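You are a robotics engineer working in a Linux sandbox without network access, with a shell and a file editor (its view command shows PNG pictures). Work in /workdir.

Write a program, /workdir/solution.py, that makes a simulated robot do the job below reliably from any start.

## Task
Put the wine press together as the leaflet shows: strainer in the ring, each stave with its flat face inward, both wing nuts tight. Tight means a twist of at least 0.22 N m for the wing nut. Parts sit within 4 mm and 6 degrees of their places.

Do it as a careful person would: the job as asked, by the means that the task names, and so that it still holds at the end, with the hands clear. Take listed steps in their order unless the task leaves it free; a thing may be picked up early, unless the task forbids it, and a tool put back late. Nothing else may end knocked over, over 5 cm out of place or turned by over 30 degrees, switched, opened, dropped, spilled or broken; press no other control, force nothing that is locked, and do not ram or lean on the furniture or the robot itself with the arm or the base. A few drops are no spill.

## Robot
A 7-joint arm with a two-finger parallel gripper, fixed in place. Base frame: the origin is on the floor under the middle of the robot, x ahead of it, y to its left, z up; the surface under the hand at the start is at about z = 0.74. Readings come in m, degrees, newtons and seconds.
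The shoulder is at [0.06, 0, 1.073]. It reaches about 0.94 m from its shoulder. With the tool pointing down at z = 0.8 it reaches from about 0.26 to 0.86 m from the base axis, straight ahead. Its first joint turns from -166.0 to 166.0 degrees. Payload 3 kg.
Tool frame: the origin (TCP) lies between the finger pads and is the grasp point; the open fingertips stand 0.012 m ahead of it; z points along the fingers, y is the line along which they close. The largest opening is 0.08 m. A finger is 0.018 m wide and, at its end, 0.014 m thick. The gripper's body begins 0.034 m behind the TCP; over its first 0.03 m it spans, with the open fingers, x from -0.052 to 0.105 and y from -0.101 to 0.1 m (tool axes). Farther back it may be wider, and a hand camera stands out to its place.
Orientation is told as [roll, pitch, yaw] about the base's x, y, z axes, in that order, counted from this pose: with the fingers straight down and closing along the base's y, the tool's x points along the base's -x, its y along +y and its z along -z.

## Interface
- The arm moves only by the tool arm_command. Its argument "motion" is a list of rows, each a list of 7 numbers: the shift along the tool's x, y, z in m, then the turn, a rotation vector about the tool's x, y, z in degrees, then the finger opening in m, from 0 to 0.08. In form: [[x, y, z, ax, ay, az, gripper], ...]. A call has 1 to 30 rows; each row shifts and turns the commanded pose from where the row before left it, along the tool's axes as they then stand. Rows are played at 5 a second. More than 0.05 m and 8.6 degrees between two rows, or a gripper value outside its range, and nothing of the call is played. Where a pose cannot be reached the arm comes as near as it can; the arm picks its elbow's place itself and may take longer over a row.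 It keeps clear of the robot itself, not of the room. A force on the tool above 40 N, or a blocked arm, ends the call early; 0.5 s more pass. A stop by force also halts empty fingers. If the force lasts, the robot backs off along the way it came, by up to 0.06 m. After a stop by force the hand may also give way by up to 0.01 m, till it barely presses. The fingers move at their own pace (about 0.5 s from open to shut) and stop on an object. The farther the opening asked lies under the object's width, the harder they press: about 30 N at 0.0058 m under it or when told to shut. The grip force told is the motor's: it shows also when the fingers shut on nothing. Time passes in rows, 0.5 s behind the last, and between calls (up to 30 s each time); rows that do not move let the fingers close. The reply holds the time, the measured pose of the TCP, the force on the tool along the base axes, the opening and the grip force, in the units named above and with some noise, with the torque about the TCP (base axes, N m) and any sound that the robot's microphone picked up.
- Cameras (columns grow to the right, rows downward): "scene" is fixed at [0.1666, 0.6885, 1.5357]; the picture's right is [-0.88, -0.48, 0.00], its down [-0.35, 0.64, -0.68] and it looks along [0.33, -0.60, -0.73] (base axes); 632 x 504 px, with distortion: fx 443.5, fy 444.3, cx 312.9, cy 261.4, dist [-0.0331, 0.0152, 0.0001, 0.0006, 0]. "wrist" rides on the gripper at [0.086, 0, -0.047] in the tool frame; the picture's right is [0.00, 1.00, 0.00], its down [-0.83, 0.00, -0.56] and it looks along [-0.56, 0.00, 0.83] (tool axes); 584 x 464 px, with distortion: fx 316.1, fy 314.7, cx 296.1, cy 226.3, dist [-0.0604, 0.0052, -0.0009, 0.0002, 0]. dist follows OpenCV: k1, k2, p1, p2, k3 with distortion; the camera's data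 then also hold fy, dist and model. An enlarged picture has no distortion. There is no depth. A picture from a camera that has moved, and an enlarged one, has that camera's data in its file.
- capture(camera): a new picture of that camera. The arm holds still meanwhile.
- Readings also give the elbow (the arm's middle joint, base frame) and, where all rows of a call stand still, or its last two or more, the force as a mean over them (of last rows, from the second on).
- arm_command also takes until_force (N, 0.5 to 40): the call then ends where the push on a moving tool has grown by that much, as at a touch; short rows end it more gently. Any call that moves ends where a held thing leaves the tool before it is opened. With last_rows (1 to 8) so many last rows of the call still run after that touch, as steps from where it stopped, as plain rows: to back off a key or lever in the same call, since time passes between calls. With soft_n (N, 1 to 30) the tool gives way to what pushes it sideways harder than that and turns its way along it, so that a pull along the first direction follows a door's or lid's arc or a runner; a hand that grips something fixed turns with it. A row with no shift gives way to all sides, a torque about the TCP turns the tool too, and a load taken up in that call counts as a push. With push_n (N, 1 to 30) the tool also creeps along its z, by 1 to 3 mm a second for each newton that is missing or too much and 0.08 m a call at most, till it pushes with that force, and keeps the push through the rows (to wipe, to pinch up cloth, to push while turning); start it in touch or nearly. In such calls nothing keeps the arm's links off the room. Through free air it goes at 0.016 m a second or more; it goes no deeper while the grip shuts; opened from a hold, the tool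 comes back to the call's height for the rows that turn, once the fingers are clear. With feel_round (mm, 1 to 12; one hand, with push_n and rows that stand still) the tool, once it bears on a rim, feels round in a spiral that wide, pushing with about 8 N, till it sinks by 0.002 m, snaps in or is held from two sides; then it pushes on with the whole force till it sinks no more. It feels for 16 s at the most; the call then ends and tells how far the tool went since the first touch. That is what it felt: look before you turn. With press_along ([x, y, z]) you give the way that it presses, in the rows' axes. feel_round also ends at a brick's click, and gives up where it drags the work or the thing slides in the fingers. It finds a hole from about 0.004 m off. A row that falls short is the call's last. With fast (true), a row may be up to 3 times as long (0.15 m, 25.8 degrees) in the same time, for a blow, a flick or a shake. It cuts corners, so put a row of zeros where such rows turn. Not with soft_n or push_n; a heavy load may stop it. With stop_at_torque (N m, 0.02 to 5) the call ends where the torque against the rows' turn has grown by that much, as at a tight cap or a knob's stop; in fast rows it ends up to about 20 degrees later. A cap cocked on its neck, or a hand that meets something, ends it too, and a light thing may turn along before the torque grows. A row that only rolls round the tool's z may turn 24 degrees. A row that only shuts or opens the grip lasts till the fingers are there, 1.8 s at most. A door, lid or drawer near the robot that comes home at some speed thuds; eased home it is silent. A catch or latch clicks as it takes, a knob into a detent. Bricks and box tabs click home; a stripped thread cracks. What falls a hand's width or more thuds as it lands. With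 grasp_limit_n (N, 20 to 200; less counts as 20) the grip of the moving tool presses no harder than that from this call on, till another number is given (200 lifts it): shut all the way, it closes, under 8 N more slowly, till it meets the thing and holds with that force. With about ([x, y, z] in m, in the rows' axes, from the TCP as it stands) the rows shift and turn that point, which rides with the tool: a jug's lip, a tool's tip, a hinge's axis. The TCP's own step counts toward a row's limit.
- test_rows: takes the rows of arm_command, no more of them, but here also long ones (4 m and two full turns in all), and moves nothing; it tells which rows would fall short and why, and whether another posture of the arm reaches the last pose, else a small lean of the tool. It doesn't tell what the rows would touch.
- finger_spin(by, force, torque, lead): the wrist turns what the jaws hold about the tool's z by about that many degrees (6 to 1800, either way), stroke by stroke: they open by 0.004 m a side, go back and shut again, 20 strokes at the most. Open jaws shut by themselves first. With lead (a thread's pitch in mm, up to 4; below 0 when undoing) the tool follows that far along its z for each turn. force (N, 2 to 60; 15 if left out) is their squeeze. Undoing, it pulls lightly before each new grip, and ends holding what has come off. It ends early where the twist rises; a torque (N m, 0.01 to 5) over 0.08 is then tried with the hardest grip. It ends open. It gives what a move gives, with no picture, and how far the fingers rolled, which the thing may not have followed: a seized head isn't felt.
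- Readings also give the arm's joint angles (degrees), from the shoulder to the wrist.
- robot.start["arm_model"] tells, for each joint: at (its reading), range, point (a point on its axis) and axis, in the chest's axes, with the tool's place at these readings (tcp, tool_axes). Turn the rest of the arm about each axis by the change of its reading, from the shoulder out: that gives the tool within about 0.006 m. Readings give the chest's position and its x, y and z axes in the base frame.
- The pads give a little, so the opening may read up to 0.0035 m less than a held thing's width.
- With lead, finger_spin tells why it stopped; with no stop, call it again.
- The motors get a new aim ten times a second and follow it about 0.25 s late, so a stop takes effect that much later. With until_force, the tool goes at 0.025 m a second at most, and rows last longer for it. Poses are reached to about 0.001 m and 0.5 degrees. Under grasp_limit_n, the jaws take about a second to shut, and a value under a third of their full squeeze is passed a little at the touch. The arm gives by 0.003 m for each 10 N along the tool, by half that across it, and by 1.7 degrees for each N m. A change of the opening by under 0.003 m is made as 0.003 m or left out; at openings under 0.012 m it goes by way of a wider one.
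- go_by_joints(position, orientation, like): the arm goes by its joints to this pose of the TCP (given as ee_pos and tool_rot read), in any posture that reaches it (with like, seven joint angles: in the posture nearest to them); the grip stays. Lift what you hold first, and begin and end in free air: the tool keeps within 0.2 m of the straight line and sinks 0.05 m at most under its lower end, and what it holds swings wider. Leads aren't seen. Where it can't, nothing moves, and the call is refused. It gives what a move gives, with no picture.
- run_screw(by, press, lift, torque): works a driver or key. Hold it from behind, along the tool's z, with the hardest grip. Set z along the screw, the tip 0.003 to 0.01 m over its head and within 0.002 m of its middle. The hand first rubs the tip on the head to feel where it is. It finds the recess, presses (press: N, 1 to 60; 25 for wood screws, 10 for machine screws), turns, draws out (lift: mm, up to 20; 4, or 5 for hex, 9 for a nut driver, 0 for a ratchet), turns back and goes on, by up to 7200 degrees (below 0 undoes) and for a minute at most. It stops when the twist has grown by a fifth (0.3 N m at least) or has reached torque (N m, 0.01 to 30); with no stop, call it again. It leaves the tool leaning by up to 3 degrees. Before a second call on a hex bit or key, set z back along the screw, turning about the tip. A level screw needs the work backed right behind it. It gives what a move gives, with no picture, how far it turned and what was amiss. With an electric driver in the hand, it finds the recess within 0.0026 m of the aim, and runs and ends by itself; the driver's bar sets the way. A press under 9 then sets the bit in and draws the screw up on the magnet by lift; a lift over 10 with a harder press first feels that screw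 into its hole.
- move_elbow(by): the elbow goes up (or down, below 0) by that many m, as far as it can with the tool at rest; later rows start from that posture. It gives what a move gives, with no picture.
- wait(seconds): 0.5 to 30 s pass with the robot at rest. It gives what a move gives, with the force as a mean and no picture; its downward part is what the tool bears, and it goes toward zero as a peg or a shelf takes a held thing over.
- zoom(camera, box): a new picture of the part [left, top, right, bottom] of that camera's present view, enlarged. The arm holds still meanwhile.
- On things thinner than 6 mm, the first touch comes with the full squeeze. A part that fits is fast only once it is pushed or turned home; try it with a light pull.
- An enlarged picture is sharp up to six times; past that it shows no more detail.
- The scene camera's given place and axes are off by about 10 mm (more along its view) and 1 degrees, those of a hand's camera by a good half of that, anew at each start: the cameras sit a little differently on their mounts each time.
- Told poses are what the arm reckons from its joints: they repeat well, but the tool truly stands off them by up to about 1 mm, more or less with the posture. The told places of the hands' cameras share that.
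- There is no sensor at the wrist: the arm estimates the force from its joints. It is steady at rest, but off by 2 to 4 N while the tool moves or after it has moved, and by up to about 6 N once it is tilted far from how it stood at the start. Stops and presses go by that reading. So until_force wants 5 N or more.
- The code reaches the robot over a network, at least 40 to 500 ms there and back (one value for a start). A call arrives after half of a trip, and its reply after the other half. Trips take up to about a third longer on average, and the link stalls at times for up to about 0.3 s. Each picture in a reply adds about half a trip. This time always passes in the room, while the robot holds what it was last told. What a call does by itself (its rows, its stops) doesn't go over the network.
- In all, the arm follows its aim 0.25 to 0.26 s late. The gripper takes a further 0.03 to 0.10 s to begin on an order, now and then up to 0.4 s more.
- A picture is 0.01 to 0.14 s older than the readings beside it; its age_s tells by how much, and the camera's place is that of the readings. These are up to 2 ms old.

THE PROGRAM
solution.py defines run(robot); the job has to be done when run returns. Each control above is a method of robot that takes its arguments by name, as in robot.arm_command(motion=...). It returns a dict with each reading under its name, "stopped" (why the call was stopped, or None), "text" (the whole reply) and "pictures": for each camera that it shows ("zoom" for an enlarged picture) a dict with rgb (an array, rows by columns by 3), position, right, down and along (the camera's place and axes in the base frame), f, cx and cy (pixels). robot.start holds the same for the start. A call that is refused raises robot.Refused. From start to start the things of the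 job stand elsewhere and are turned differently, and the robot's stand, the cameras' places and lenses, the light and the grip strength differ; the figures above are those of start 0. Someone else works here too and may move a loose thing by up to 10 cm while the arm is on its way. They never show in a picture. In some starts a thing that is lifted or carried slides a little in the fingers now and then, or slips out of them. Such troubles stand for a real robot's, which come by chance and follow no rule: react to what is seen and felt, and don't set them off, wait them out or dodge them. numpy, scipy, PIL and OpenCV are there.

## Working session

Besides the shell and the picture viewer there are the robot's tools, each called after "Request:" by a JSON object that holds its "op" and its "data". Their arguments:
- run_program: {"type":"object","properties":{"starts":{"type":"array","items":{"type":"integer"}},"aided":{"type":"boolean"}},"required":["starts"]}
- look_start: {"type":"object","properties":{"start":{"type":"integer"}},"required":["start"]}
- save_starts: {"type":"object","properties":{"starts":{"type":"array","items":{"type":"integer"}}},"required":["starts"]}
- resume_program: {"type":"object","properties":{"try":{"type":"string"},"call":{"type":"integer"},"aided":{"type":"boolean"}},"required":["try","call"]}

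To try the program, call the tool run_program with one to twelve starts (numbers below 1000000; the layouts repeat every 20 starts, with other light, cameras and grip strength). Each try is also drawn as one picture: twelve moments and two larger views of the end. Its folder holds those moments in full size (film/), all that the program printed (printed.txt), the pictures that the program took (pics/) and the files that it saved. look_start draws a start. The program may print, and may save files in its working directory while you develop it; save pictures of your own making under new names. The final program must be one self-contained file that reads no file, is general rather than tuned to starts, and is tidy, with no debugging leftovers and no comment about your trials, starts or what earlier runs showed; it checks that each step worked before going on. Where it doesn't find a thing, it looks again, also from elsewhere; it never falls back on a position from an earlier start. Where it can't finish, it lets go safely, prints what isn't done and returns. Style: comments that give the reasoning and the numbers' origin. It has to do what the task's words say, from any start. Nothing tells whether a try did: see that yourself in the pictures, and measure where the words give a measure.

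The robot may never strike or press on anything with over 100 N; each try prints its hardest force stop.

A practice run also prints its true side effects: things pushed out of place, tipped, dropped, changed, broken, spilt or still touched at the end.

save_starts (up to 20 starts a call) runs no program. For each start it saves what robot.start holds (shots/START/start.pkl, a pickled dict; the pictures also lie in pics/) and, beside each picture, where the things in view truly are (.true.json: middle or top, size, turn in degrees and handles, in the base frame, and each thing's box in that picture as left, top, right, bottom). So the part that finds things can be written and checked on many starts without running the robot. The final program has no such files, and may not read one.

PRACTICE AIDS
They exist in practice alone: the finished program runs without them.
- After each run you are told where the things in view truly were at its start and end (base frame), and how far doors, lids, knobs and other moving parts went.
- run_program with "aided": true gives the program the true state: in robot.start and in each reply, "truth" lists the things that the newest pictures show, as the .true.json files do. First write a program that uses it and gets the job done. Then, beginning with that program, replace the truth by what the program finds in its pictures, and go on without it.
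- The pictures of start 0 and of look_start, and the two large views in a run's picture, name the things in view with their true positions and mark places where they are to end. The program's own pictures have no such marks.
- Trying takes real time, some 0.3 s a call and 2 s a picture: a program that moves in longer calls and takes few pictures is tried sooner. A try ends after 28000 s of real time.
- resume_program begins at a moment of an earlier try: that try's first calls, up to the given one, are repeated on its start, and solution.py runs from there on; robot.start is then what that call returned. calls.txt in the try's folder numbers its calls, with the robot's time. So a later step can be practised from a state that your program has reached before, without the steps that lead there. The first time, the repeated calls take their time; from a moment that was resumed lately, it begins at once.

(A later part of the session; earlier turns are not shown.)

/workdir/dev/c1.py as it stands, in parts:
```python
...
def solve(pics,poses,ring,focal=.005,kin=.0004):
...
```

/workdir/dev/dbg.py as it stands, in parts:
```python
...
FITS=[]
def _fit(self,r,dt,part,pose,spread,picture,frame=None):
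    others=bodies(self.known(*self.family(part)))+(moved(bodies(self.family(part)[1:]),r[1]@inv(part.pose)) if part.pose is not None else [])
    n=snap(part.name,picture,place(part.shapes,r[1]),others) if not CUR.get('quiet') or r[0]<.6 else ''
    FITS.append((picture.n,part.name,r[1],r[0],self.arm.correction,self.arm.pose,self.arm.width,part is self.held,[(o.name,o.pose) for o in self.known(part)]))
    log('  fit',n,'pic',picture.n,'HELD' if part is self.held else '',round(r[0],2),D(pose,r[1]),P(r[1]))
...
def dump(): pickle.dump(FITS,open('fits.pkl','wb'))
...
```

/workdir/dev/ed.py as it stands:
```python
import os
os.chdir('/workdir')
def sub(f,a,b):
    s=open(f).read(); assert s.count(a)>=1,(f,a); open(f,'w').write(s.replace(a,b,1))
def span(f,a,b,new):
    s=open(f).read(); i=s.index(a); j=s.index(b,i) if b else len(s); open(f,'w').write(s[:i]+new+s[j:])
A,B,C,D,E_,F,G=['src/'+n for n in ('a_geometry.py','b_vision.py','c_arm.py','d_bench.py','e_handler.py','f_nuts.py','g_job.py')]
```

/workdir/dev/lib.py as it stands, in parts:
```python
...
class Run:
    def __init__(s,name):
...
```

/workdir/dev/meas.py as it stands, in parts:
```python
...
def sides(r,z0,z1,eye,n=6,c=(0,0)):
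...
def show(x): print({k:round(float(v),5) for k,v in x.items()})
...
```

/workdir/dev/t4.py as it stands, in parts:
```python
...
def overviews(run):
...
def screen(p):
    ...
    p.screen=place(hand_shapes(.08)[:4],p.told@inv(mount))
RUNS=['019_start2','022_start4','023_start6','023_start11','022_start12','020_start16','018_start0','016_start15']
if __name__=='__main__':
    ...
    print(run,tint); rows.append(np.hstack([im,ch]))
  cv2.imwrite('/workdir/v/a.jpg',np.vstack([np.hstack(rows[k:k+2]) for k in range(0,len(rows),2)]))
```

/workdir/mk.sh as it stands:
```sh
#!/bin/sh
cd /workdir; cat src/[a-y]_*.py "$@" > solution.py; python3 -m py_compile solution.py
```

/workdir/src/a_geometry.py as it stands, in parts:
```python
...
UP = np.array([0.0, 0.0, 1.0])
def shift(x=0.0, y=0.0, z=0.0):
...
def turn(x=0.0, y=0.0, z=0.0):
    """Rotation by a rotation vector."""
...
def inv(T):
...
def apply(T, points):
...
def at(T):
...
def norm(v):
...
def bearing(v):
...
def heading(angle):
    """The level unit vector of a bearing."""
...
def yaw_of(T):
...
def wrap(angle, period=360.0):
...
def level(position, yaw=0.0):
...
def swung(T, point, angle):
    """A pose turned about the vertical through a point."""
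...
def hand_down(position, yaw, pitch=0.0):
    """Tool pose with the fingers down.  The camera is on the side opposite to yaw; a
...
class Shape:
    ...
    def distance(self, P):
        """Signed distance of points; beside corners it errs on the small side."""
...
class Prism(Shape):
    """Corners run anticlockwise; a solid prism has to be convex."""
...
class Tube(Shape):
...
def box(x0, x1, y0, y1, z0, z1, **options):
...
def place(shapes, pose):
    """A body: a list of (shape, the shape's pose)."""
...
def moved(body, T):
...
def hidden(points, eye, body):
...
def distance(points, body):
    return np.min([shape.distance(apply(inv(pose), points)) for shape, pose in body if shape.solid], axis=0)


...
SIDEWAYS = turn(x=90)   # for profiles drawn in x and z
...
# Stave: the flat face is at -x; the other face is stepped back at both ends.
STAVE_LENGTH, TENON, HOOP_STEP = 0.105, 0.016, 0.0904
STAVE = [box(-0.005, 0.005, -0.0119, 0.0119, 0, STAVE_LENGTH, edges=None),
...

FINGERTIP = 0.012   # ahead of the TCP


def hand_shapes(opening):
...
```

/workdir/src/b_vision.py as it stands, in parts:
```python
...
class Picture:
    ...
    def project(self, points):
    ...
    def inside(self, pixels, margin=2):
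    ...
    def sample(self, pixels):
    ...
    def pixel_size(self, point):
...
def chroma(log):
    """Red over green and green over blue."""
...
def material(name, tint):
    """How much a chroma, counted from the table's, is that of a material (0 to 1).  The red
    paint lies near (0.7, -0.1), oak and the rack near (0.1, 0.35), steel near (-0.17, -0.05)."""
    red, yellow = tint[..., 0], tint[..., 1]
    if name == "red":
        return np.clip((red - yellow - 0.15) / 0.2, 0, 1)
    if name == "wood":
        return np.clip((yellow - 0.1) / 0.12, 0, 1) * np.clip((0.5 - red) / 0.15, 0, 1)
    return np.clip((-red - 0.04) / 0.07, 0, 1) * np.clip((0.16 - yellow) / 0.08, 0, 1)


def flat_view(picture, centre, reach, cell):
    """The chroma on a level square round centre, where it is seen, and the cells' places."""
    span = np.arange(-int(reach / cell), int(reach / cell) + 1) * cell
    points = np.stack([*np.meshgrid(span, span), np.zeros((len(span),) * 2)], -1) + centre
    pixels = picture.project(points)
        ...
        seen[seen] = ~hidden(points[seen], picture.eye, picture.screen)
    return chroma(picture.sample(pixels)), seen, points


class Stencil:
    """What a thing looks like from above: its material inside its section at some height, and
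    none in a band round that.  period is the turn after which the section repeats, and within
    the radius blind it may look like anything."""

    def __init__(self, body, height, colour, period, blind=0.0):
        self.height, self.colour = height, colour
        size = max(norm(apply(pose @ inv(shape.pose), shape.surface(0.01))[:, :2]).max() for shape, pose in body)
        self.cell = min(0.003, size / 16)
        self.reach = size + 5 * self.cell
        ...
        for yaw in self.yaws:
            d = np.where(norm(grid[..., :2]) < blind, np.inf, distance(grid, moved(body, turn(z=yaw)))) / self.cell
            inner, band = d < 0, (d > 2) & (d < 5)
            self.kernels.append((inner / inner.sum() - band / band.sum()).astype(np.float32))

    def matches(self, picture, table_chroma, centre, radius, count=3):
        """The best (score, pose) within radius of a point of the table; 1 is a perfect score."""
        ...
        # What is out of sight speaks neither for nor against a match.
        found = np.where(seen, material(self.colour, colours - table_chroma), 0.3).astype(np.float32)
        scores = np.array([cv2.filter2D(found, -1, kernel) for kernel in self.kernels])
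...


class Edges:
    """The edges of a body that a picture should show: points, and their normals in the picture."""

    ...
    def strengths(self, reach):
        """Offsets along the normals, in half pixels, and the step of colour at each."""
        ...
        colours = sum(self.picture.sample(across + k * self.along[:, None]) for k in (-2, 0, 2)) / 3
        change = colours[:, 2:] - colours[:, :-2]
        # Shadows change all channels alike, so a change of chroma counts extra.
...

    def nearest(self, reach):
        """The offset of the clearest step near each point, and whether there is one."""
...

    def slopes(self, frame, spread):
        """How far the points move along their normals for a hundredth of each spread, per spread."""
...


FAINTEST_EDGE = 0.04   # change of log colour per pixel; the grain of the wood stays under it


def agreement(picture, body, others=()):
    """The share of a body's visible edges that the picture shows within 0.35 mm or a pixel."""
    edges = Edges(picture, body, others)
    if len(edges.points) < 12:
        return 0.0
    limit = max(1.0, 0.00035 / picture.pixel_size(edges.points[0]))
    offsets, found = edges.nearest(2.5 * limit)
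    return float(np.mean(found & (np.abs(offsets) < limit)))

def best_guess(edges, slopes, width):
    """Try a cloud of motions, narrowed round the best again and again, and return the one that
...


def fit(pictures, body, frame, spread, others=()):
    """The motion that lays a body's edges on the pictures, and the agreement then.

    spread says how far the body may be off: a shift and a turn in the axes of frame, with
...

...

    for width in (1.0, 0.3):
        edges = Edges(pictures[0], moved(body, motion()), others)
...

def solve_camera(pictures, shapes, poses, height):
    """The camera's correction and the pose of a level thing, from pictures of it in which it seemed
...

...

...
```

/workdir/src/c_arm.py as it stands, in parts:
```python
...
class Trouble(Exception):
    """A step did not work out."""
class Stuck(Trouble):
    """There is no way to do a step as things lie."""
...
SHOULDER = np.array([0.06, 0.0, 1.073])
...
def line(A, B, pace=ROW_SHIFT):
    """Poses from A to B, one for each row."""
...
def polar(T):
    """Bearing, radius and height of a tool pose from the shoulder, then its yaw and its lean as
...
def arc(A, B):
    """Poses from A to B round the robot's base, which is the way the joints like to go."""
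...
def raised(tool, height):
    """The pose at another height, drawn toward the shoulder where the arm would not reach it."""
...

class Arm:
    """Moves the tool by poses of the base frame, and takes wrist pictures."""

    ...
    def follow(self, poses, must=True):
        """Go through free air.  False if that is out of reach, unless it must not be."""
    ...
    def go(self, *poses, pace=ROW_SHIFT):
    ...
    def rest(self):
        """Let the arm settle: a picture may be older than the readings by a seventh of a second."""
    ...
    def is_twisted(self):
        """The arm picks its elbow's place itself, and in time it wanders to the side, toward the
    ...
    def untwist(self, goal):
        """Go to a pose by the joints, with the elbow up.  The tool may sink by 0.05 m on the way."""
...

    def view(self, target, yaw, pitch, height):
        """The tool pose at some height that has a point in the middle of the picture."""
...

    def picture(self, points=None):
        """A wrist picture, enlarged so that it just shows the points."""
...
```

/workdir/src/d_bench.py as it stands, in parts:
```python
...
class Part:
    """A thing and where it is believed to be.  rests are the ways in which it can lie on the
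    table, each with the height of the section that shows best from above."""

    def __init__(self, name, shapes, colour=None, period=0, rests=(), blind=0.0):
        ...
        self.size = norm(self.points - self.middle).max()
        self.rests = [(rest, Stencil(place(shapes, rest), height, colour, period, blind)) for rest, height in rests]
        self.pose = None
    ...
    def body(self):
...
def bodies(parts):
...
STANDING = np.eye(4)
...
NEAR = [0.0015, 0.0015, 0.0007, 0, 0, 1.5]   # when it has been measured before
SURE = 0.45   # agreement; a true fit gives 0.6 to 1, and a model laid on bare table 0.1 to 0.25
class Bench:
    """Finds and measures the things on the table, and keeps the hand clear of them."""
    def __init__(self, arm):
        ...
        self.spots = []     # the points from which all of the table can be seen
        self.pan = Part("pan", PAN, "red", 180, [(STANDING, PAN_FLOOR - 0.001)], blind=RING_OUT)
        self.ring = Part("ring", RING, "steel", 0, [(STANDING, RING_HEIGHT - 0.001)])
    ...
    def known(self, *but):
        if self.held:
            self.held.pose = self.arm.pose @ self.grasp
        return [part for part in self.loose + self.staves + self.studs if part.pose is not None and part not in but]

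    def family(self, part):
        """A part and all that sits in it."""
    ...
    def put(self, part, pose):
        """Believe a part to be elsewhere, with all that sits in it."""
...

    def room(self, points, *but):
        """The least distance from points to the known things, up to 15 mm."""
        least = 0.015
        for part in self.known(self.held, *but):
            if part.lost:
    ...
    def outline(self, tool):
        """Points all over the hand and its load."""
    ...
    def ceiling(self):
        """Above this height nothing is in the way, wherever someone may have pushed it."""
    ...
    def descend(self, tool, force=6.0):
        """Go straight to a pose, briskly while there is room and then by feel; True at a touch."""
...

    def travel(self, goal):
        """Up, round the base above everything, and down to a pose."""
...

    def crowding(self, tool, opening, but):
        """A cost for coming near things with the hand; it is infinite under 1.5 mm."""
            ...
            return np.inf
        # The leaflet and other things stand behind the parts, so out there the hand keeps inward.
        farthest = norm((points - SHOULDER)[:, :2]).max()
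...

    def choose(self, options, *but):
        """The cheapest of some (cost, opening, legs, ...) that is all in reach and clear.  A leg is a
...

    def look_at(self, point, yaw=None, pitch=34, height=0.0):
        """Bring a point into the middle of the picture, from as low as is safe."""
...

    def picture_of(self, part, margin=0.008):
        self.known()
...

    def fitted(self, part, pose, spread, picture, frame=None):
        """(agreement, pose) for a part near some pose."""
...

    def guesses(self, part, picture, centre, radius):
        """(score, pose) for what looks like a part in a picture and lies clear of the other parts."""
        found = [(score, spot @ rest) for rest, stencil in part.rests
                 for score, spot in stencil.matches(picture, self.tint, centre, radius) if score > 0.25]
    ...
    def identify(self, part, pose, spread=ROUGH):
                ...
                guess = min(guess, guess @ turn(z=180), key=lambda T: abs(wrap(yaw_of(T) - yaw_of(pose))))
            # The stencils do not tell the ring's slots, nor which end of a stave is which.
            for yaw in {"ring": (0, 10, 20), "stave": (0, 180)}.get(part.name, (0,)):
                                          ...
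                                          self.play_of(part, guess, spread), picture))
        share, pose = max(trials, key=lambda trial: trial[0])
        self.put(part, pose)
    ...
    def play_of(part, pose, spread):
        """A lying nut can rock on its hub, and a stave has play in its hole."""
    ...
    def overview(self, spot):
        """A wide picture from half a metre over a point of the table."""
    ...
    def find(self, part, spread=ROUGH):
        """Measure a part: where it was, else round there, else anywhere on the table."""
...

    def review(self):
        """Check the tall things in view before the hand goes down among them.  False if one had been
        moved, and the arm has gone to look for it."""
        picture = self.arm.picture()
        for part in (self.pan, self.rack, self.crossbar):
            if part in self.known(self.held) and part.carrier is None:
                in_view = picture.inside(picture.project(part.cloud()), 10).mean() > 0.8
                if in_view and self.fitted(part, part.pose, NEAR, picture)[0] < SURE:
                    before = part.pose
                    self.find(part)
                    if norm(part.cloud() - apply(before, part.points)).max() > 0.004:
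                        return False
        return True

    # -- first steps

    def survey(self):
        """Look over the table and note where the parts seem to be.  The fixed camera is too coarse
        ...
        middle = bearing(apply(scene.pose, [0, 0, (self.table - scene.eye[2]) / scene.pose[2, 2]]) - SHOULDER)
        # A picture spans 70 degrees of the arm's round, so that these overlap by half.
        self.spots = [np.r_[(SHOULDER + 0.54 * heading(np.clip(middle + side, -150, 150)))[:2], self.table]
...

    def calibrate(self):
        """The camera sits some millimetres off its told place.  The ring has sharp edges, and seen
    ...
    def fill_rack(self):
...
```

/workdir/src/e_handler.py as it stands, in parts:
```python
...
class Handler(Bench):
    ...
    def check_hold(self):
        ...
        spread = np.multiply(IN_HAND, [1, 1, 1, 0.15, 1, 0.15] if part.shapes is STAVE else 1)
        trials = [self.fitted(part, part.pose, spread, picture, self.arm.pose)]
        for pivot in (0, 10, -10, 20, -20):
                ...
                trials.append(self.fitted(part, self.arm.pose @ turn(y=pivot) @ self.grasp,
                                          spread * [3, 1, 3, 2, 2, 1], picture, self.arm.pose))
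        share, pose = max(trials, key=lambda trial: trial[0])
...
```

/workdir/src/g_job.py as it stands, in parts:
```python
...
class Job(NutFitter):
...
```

```bash
cd /workdir; cat > dev/p1.py <<'E'
exec(open('/workdir/dev/ed.py').read())
# geometry
sub(A,'''

FINGERTIP = 0.012''','''
# The leaflet's stands, 0.415 m wide and 0.265 m tall, with x running back from the foot.  The printed
# side leans back by 0.14 m, the blank side by 0.04 m; each gets 15 mm of margin.
STAND_FOOT = [box(-0.04, 0.04, -0.2075, 0.2075, 0, 0.01)]
STANDS = {printed: [Prism([(-0.015, 0), (0.2, 0), (0.2, 0.28), (setback - 0.015, 0.28)], -0.222, 0.222, pose=SIDEWAYS)]
          for printed, setback in ((True, 0.14), (False, 0.04))}

FINGERTIP = 0.012''')
sub(A,'STAVE_LENGTH, TENON, HOOP_STEP = 0.105, 0.016, 0.0904','STAVE_LENGTH, TENON, HOOP_STEP = 0.105, 0.0162, 0.0902')
# vision
sub(B,'''paint lies near (0.7, -0.1), oak and the rack near (0.1, 0.35), steel near (-0.17, -0.05)."""''','''paint lies near (0.7, -0.1), oak and the rack near (0.1, 0.25), and the grey of steel and
    card near (-0.17, -0.05)."""''')
sub(B,'''    """The chroma on a level square round centre, where it is seen, and the cells' places."""''','''    """The colours on a level square round centre, where it is seen, and the cells' places."""''')
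sub(B,'return chroma(picture.sample(pixels)), seen, points','return picture.sample(pixels), seen, points')
sub(B,'def __init__(self, body, height, colour, period, blind=0.0):','def __init__(self, body, height, colour, period, blind=0.0, cell=0.003):')
sub(B,'self.cell = min(0.003, size / 16)','self.cell = min(cell, size / 16)')
sub(B,'material(self.colour, colours - table_chroma)','material(self.colour, chroma(colours) - table_chroma)')
span(B,'def best_guess','def fit(','''def best_guess(views, frame, spread, width):
    """Try a cloud of motions, narrowed round the best again and again, and return the one that
    lays most points of the views' edges on steps of colour."""
    slopes = np.vstack([edges.slopes(frame, spread) for edges in views])
    reach = min(60.0, 2 * width * np.percentile(norm(slopes), 90) + 3)
    offsets, g = zip(*(edges.strengths(reach) for edges in views))
    offsets, g = offsets[0], np.vstack(g)
    g = (g / (g + 2 * FAINTEST_EDGE)).astype(np.float32)
    random = np.random.default_rng(0)
    dof, rows = slopes.shape[1], np.arange(len(g))
    parents = np.zeros((1, dof))
    while True:
        blur = 0.2 * width * np.median(norm(slopes))
        cloud = parents[random.integers(len(parents), size=1200)] + width * random.normal(size=(1200, dof))
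        cloud = np.vstack([parents, cloud])
        wide = cv2.dilate(g, np.ones((1, 2 * int(blur) + 1)))
        wide = cv2.GaussianBlur(wide, (0, 1), max(blur, 0.5), sigmaY=0.01)
        index = np.clip(np.rint(2 * (cloud @ slopes.T - offsets[0])), 0, len(offsets) - 1).astype(int)
        score = wide[rows, index].mean(1) - 0.002 * (cloud ** 2).sum(1)
        parents = cloud[np.argsort(-score)[:20]]
        if blur < 0.4:
            return parents[0]
        width *= 0.4


''')
span(B,'    for width in (1.0, 0.3):','def solve_camera','''    def views():
        seen = [Edges(picture, moved(body, motion()), others) for picture in pictures]
        return [edges for edges in seen if len(edges.points) >= FEWEST_POINTS]

    for width in (1.0, 0.3):
        if seen := views():
            total = total + best_guess(seen, frame, spread, width)
    for reach in (3.0, 2.0, 1.5):
        if not (seen := views()):
            return np.eye(4), 0.0
        offsets, found = np.hstack([edges.nearest(reach) for edges in seen])
        slopes = np.vstack([edges.slopes(frame, spread) for edges in seen])[found > 0]
        offsets, change = offsets[found > 0], np.zeros(len(total))
        for _ in range(5):   # least squares that gives little weight to far points
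            weighted = slopes.T / (1 + (3 * (offsets - slopes @ change) / reach) ** 2)
            change = np.linalg.solve(weighted @ slopes + 2 * np.eye(len(total)), weighted @ offsets - 2 * total)
        total = total + change
    borne = [edges.borne_out() for edges in views()]
    return motion(), float(np.concatenate(borne).mean()) if borne else 0.0


''')
span(B,'FAINTEST_EDGE = 0.04','def best_guess','')
sub(B,'''    def slopes(self, frame, spread):''','''    def borne_out(self):
        """For each point, whether the picture shows a step within 0.35 mm or a pixel of it."""
        limit = max(1.0, 0.00035 / self.picture.pixel_size(self.points[0]))
        offsets, found = self.nearest(2.5 * limit)
        return found & (np.abs(offsets) < limit)

    def slopes(self, frame, spread):''')
sub(B,'class Edges:','''FAINTEST_EDGE = 0.04   # change of log colour per pixel; the grain of the wood stays under it
FEWEST_POINTS = 12     # of an outline; fewer would fit anywhere


def contrast(change):
    """The size of a step of log colour.  Shadows change all channels alike, so chroma counts extra."""
    return np.hypot(norm(change), 2 * norm(chroma(change)))


class Edges:''')
span(B,'        change = colours[:, 2:]','    def nearest','''        return offsets[1:-1], contrast(colours[:, 2:] - colours[:, :-2])

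''')
sub(B,'''"""The motion that lays a body's edges on the pictures, and the agreement then.
''','''"""The motion that lays a body's edges on the pictures, and the agreement then: the share of
    its visible edges that they show.
''')
# arm
sub(C,'''class Arm:''','''def drawn_in(tool, radius):
    """The pose with the same turn and height, no farther out than a radius."""
    way, out, *_ = polar(tool)
    return shift(*min(0, radius - out) * heading(way)) @ tool


class Arm:''')
span(C,'    def view(self','    def picture(self','''    def view(self, target, yaw, pitch, height, sight=(0, 0, 1)):
        """The tool pose at some height that has a point on a line of sight, given in the camera's axes."""
        eye = hand_down([0, 0, height], yaw, pitch) @ self.mount
        ray = eye[:3, :3] @ sight
        seen = at(eye) + ray * (target[2] - eye[2, 3]) / min(ray[2], -0.1)
        return hand_down(target - seen + UP * height, yaw, pitch)

''')
# bench
s=open(D).read().replace('"steel"','"grey"'); open(D,'w').write(s)
sub(D,'''        self.pan = Part("pan"''','''        self.top = None     # the table's top, as a body
        self.fixtures = []  # a body: the leaflet's stands, and walls beside the table
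        self.pan = Part("pan"''')
sub(D,'''        least = 0.015
        for part''','''        least = min(0.015, self.leeway(points))
        for part''')
sub(D,'''    def room(self, points, *but):''','''    def leeway(self, points):
        return distance(points, self.fixtures).min() if self.fixtures else np.inf

    def room(self, points, *but):''')
span(D,'    def travel(self','    def crowding','''    def route(self, start, end):
        """Poses round the base, by way of the table's near part where the fixtures are in the way."""
        for radius in (np.inf, 0.6, 0.5, 0.4):
            A, B = drawn_in(start, radius), drawn_in(end, radius)
            way = arc(start, end) if radius == np.inf else line(start, A) + arc(A, B) + line(B, end)
            least = min(0.005, self.leeway(self.outline(start)), self.leeway(self.outline(end))) - 0.002
            if all(self.leeway(self.outline(pose)) > least for pose in way):
                return way
        raise Stuck("there is no clear way for the hand")

    def travel(self, goal):
        """Up, round the base above all the parts, and down to a pose."""
        arm = self.arm
        hang = max(pose[2, 3] - self.outline(pose)[:, 2].min() for pose in [arm.aim, *arc(arm.aim, goal)])
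        start, end = (raised(pose, max(pose[2, 3], self.ceiling() + hang)) for pose in (arm.aim, goal))
        # A row of rest at the corner keeps the lagging arm from cutting it.
        rise = line(arm.aim, start) + [start] if start[2, 3] > arm.aim[2, 3] + 0.002 else []
        if not arm.follow(rise + self.route(start, end), must=False) or arm.is_twisted():
            # By its joints the arm swings wide, so that is done higher up and well inside the table.
            A, B = (drawn_in(raised(pose, max(pose[2, 3], self.ceiling() + hang + 0.05)), 0.55) for pose in (arm.aim, end))
            arm.follow(line(arm.aim, raised(arm.aim, A[2, 3])), must=False)
            if arm.pose[2, 3] < self.ceiling() + hang - 0.01:
                raise Trouble("the arm cannot rise")
            arm.follow(line(arm.aim, A), must=False)
            arm.untwist(B)
            arm.go(end)
        if end[2, 3] > goal[2, 3] + 0.002 and self.descend(goal):
            raise Trouble("the hand met something on its way down")

''')
span(D,'        # The leaflet and other things stand','    def choose','''        return 10 * (1 - room / 0.015) ** 2 + 100 * max(0, 0.05 - self.leeway(points))

''')
span(D,'    def look_at','    def picture_of','''    def free_sight(self):
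        """The line of sight, in the camera's axes, round which the held part hides least."""
        def hidden_share(sight):
            cone = sight + np.vstack([r * heading(np.arange(0, 360, 30)) for r in (0.1, 0.2, 0.3)])
            eye = self.arm.mount
            return hidden(apply(eye, 0.5 * cone), at(eye), place(self.held.shapes, self.grasp)).mean()

        sights = np.array([(0, 0, 1), (0, -0.42, 1), (0.55, -0.25, 1), (-0.55, -0.25, 1)])
        return min(sights, key=hidden_share) if self.held else sights[0]

    def look_at(self, point, yaw=None, pitch=34, height=0.0):
        """Bring a point into plain view, from as low as is safe."""
        options, sight = [], self.free_sight()
        for tilt in (pitch, pitch - 15, pitch - 30, pitch + 15):
            low = self.ceiling() - self.outline(hand_down([0, 0, 0], 0, tilt))[:, 2].min()
            for turned in range(-180, 180, 30):
                way = turned + (bearing(point - SHOULDER) if yaw is None else yaw)
                cost = 0.5 * abs(tilt - pitch) + (0 if yaw is None else 0.5 * abs(turned))
                options.append((cost, self.arm.opening, [[self.arm.view(point, way, tilt, max(low, height), sight)]]))
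        self.travel(self.choose(options)[2][0][0])
        self.arm.rest()

''')
span(D,'    def fitted(self','    def guesses','''    def fitted(self, part, pose, spread, *pictures, frame=None):
        """(agreement, pose) for a part near some pose."""
        frame = level(apply(pose, part.middle), yaw_of(pose)) if frame is None else frame
        others = bodies(other for other in self.known(*self.family(part)) if not other.lost)
        others += moved(bodies(self.family(part)[1:]), pose @ inv(part.pose)) if part.pose is not None else []
        motion, share = fit(pictures, place(part.shapes, pose), frame, np.multiply(spread, [1] * 5 + [not part.round]),
                            others)
        return share, motion @ pose

    def measure(self, part, spread):
        """Fit a part to a picture; it is moved only if the picture bears it out."""
        share, pose = self.fitted(part, part.pose, spread, self.picture_of(part, 0.005 + 2 * max(spread[:3])))
        if share > SURE:
            self.put(part, pose)
        return share > SURE

''')
sub(D,'''        found = [(score, spot @ rest) for rest''','''        if self.held:
            picture = copy.copy(picture)
            picture.screen = picture.screen + self.held.body()
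        found = [(score, spot @ rest) for rest''')
span(D,'            # The stencils do not tell the ring','        share, pose = max(trials','''            for yaw in (0, 10, 20) if part is self.ring else (0,):   # the stencil does not tell the slots
                trials.append(self.fitted(part, swung(guess, apply(guess, part.middle), yaw),
                                          self.play_of(part, guess, spread), picture))
''')
span(D,'    def review(self)','    # -- first steps','''    def review(self):
        """Check the tall things in view before the hand goes down among them.  False if one was not
        where it had been, and the arm has gone to look for it."""
        picture = self.arm.picture()
        for part in (self.pan, self.rack, self.crossbar):
            if part in self.known(self.held) and part.carrier is None and not part.lost:
                points = part.cloud()[::5]
                covered = hidden(points, picture.eye, picture.screen + bodies(self.known(*self.family(part))))
                in_view = np.mean(picture.inside(picture.project(points), 10) & ~covered) > 0.75
                if in_view and self.fitted(part, part.pose, NEAR, picture)[0] < SURE:
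                    before = part.pose
                    self.find(part)
                    if norm(part.cloud() - apply(before, part.points)).max() > 0.004:
                        return False
        return True

''')
span(D,'        # A picture spans 70','    def calibrate','''        # A picture spans 70 degrees of the arm's round, so that the first three overlap by half and
        # reach to the table's sides.  The others give a second look.
        self.spots = [np.r_[(SHOULDER + radius * heading(np.clip(middle + side, -150, 150)))[:2], self.table]
                      for side, radius in ((-36, 0.54), (0, 0.54), (36, 0.54), (18, 0.62), (-18, 0.62))]
        views = [(self.overview(spot), spot) for spot in self.spots[:3]]
        flats = [flat_view(picture, spot, 0.15, 0.01) for picture, spot in views]
        self.tint = np.median(np.vstack([chroma(colours[seen]) for colours, seen, _ in flats]), 0)
        self.map_table(views, middle)
        self.map_stands(views)
        for part in self.loose:
            found = [guess for picture, spot in views for guess in self.guesses(part, picture, spot, 0.42)[:1]]
            part.pose = max(found, key=lambda guess: guess[0], default=(0, None))[1]
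        self.fill_rack()

    def map_table(self, views, ahead):
        """Find the table's edges.  What stands beside it is not known, so the hand may pass its sides
        by 6 cm at most."""
        bare = []
        for picture, spot in views:
            colours, seen, points = flat_view(picture, spot, 0.6, 0.008)
            # The floor can be of the table's hue, but it is much lighter.
            light = colours.mean(-1) - np.median(colours[seen & (norm(points - spot) < 0.2)].mean(-1))
            like = seen & (norm(chroma(colours) - self.tint) < 0.07) & (light < 0.4)
            _, labels, stats, _ = cv2.connectedComponentsWithStats(
                cv2.morphologyEx(like.astype(np.uint8), cv2.MORPH_OPEN, np.ones((3, 3))))
            bare.append(points[labels == 1 + stats[1:, cv2.CC_STAT_AREA].argmax()])
        bare = np.vstack(bare)
        frame = level(UP * self.table, ahead + wrap(cv2.minAreaRect(bare[:, :2].astype(np.float32))[2] - ahead, 90))
        (near, right, _), (far, left, _) = np.percentile(apply(inv(frame), bare), [0.2, 99.8], axis=0)
        self.top = place([box(near, far, right, left, -1, 1)], frame)
        self.fixtures = place([box(-2, 2, left + 0.06, 3, -1, 2), box(-2, 2, -3, right - 0.06, -1, 2)], frame)

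    def map_stands(self, views):
        """Find the leaflet's stands by the straight edge of card at their feet."""
        stencil, feet = Stencil(place(STAND_FOOT, STANDING), 0.005, "grey", 180, cell=0.005), []
        found = [(score, pose, picture) for picture, spot in views
                 for score, pose in stencil.matches(picture, self.tint, spot, 0.6, 6)]
        for score, pose, picture in sorted(found, key=lambda match: -match[0]):
            outward = wrap(yaw_of(pose) - bearing(at(pose) - SHOULDER))
            foot = pose @ turn(z=180 * (abs(outward) > 90)) @ shift(-0.04)
            if (score > 0.3 and distance(at(foot), self.top) < -0.01 and norm(at(foot) - SHOULDER) > 0.6
                    and all(norm(at(foot) - other) > 0.35 for other in feet)):
                colours, seen, points = flat_view(picture, at(pose), 0.2, 0.005)
                colours = colours[seen & (distance(points, place(STAND_FOOT, pose @ shift(0.03, 0, -0.005))) < 0)]
                printed = np.sum(chroma(colours)[:, 0] > self.tint[0] + 0.1) > 30   # its drawings are red and brown
                self.fixtures += place(STANDS[printed], foot)
                feet.append(at(foot))

''')
sub(E_,'trials = [self.fitted(part, part.pose, spread, picture, self.arm.pose)]','trials = [self.fitted(part, part.pose, spread, picture, frame=self.arm.pose)]')
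sub(E_,'spread * [3, 1, 3, 2, 2, 1], picture, self.arm.pose))','spread * [3, 1, 3, 2, 2, 1], picture, frame=self.arm.pose))')
sub('dev/dbg.py','def _fit(self,r,dt,part,pose,spread,picture,frame=None):','def _fit(self,r,dt,part,pose,spread,picture,*more,frame=None):')
E
python3 dev/p1.py; cat > dev/t9.py <<'E'
from lib import *
from t4 import overviews,screen
import time,sys
RUNS=sys.argv[1:] or ['019_start2','022_start4','023_start6','023_start11','022_start12','020_start16']
rows=[]
for run in RUNS:
    ps=overviews(run); [screen(p) for p in ps]; b=Bench(None); views=[(p,p.eye*[1,1,0]+[0,0,.74]) for p in ps]
    b.tint=np.median(np.vstack([(lambda c,s,_:chroma(c[s]))(*flat_view(p,s,.15,.01)) for p,s in views]),0)
    mid=bearing(ps[1].eye-SHOULDER); t=time.time(); b.map_table(views,mid); b.map_stands(views); print(run,round(time.time()-t,1),[s is STANDS[True][0] for s,_ in b.fixtures[2:]])
    u,v=np.meshgrid(np.arange(.95,-.95,-.004),np.arange(1.15,.1,-.004)); pts=apply(level([.06,0,.74],mid),np.stack([v,u,0*u],-1))
    im=np.zeros((*u.shape,3),np.uint8); best=np.full(u.shape,9.)
    for p in ps:
        px=p.project(pts); seen=p.inside(px); seen[seen]=~hidden(pts[seen],p.eye,p.screen); L=p.sample(px); d=norm(pts-p.eye); use=seen&(d<best); best[use]=d[use]
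        im[use]=np.clip(np.exp(L)-16,0,255)[use][:,::-1]
    for body,h,col in((b.top,0,(0,255,0)),(b.fixtures,.002,(0,0,255)),(b.fixtures,.27,(255,0,255))):
        m=(distance(pts+UP*h,body)<0).astype(np.uint8); im[(m-cv2.erode(m,np.ones((3,3))))>0]=col
    cv2.putText(im,run[4:],(3,14),0,.5,(0,255,255)); rows.append(im)
rows+=[rows[0]*0]*(-len(rows)%4)
cv2.imwrite('/workdir/v/a.jpg',np.vstack([np.hstack(rows[k:k+4]) for k in range(0,len(rows),4)]))
E
cd dev; python3 t9.py
```

```text
019_start2 0.9 [False]
022_start4 0.9 [True]
023_start6 0.9 []
023_start11 0.9 [True]
022_start12 0.8 [True]
020_start16 0.8 [True]
```

View /workdir/v/a.jpg

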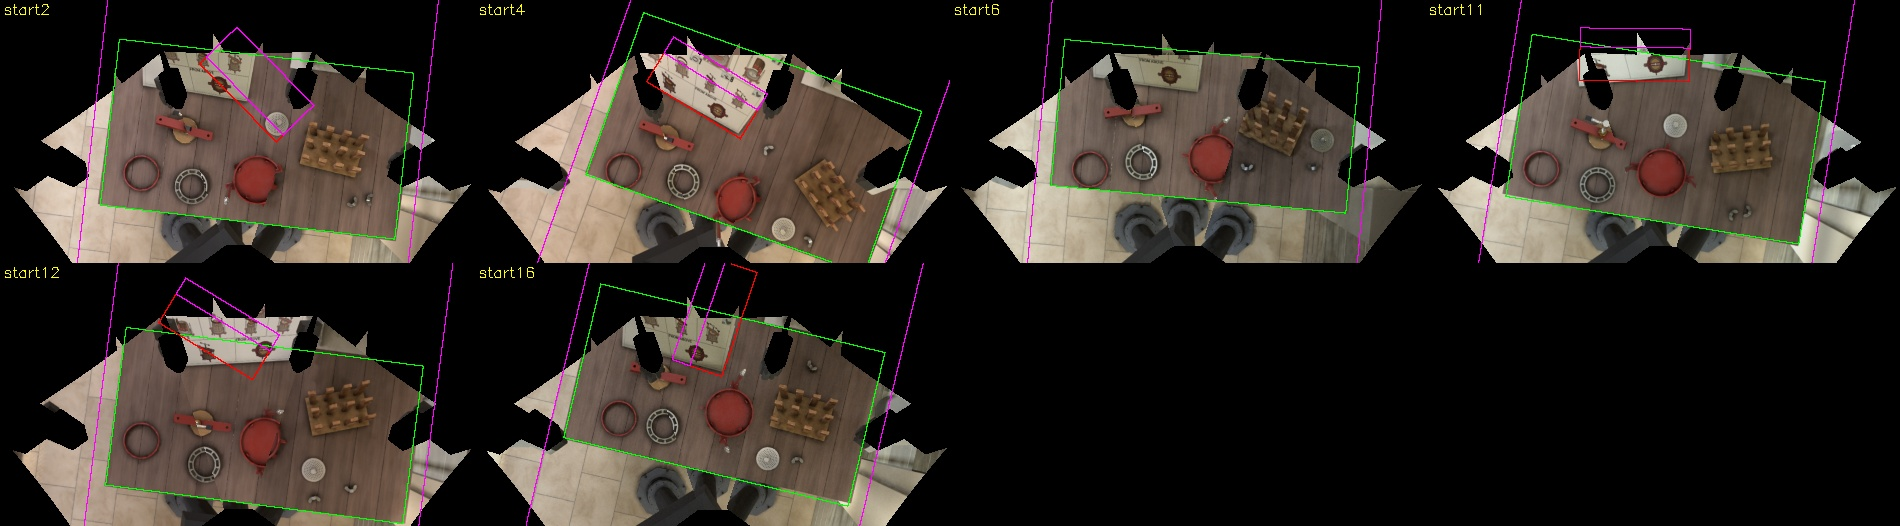

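```bash
cd /workdir; cat > dev/p2.py <<'E'
exec(open('/workdir/dev/ed.py').read())
sub(B,'''and within
    the radius blind it may look like anything."""''','''and within
    the body blind it may look like anything."""''')
sub(B,'blind=0.0, cell=0.003','blind=(), cell=0.003')
sub(B,'''            d = np.where(norm(grid[..., :2]) < blind, np.inf, distance(grid, moved(body, turn(z=yaw)))) / self.cell
''','''            turned = apply(turn(z=-yaw), grid)
            d = np.where(distance(turned, blind) < 0, np.inf, distance(turned, body)) / self.cell
''')
sub(A,'''    return np.min([shape.distance(apply(inv(pose), points)) for shape, pose in body if shape.solid], axis=0)''',
'''    return np.min([shape.distance(apply(inv(pose), points)) for shape, pose in body if shape.solid],
                  axis=0, initial=np.inf)''')
sub(A,'STAND_FOOT = [box(-0.04, 0.04, -0.2075, 0.2075, 0, 0.01)]','STAND_FOOT = [box(0, 0.12, -0.2075, 0.2075, 0, 0.01)]\nBEHIND_FOOT = [box(0.12, 1, -1, 1, 0, 0.01)]')
sub(D,'''    table, each with the height of the section that shows best from above."""''','''    table, each with the height of the section that shows best from above.  Within the radius
    blind, that section may be covered by something else."""''')
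sub(D,'''        self.rests = [(rest, Stencil(place(shapes, rest), height, colour, period, blind)) for rest, height in rests]''',
'''        cover = place([Tube(0, blind, 0, 1)], STANDING)
        self.rests = [(rest, Stencil(place(shapes, rest), height, colour, period, cover)) for rest, height in rests]''')
sub(D,'distance(points, self.fixtures).min() if self.fixtures else np.inf','distance(points, self.fixtures).min()')
sub(D,'''        self.map_stands(views)
''','''        self.map_stands()
''')
span(D,'    def map_stands','    def calibrate','''    def map_stands(self):
        """Find the leaflet's stands by the straight edge of card at their feet.  They face the robot's
        side of the table, or have their backs to it."""
        ahead = yaw_of(self.top[0][1])
        back = np.r_[(SHOULDER + 0.8 * heading(ahead))[:2], self.table]
        self.look_at(back, ahead, 5, self.table + 0.42)
        picture, askew, feet = self.arm.picture(), turn(z=ahead - 40), []
        stencil = Stencil(place(STAND_FOOT, askew), 0.005, "grey", 80, place(BEHIND_FOOT, askew), 0.005)
        for score, pose in stencil.matches(picture, self.tint, back, 0.6, 4):
            foot = pose @ askew
            if score > 0.45 and self.leeway(at(foot)) > 0.15 and all(norm(at(foot) - other) > 0.35 for other in feet):
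                colours, seen, points = flat_view(picture, at(foot), 0.25, 0.005)
                colours = colours[seen & (distance(points, place(STAND_FOOT, foot @ shift(0.03, 0, -0.005))) < 0)]
                printed = np.sum(chroma(colours)[:, 0] > self.tint[0] + 0.1) > 40   # its drawings are red and brown
                self.fixtures += place(STANDS[printed], foot)
                feet.append(at(foot))

''')
E
python3 dev/p2.py; cat > dev/e8.py <<'E'

def run(robot):
    j=Job(Arm(robot))
    try: j.survey()
    except Exception: print(traceback.format_exc()[-500:])
    pickle.dump((j.tint,yaw_of(j.top[0][1]),[(p.name,p.pose) for p in j.loose]),open('survey.pkl','wb'))
E
grep -n "initial" src/a_geometry.py; python3 - <<'E'
import numpy as np
print(np.min([],axis=0,initial=np.inf))
E
./mk.sh dev/dbg.py dev/e8.py
```

```text
245:                  axis=0, initial=np.inf)
inf
```

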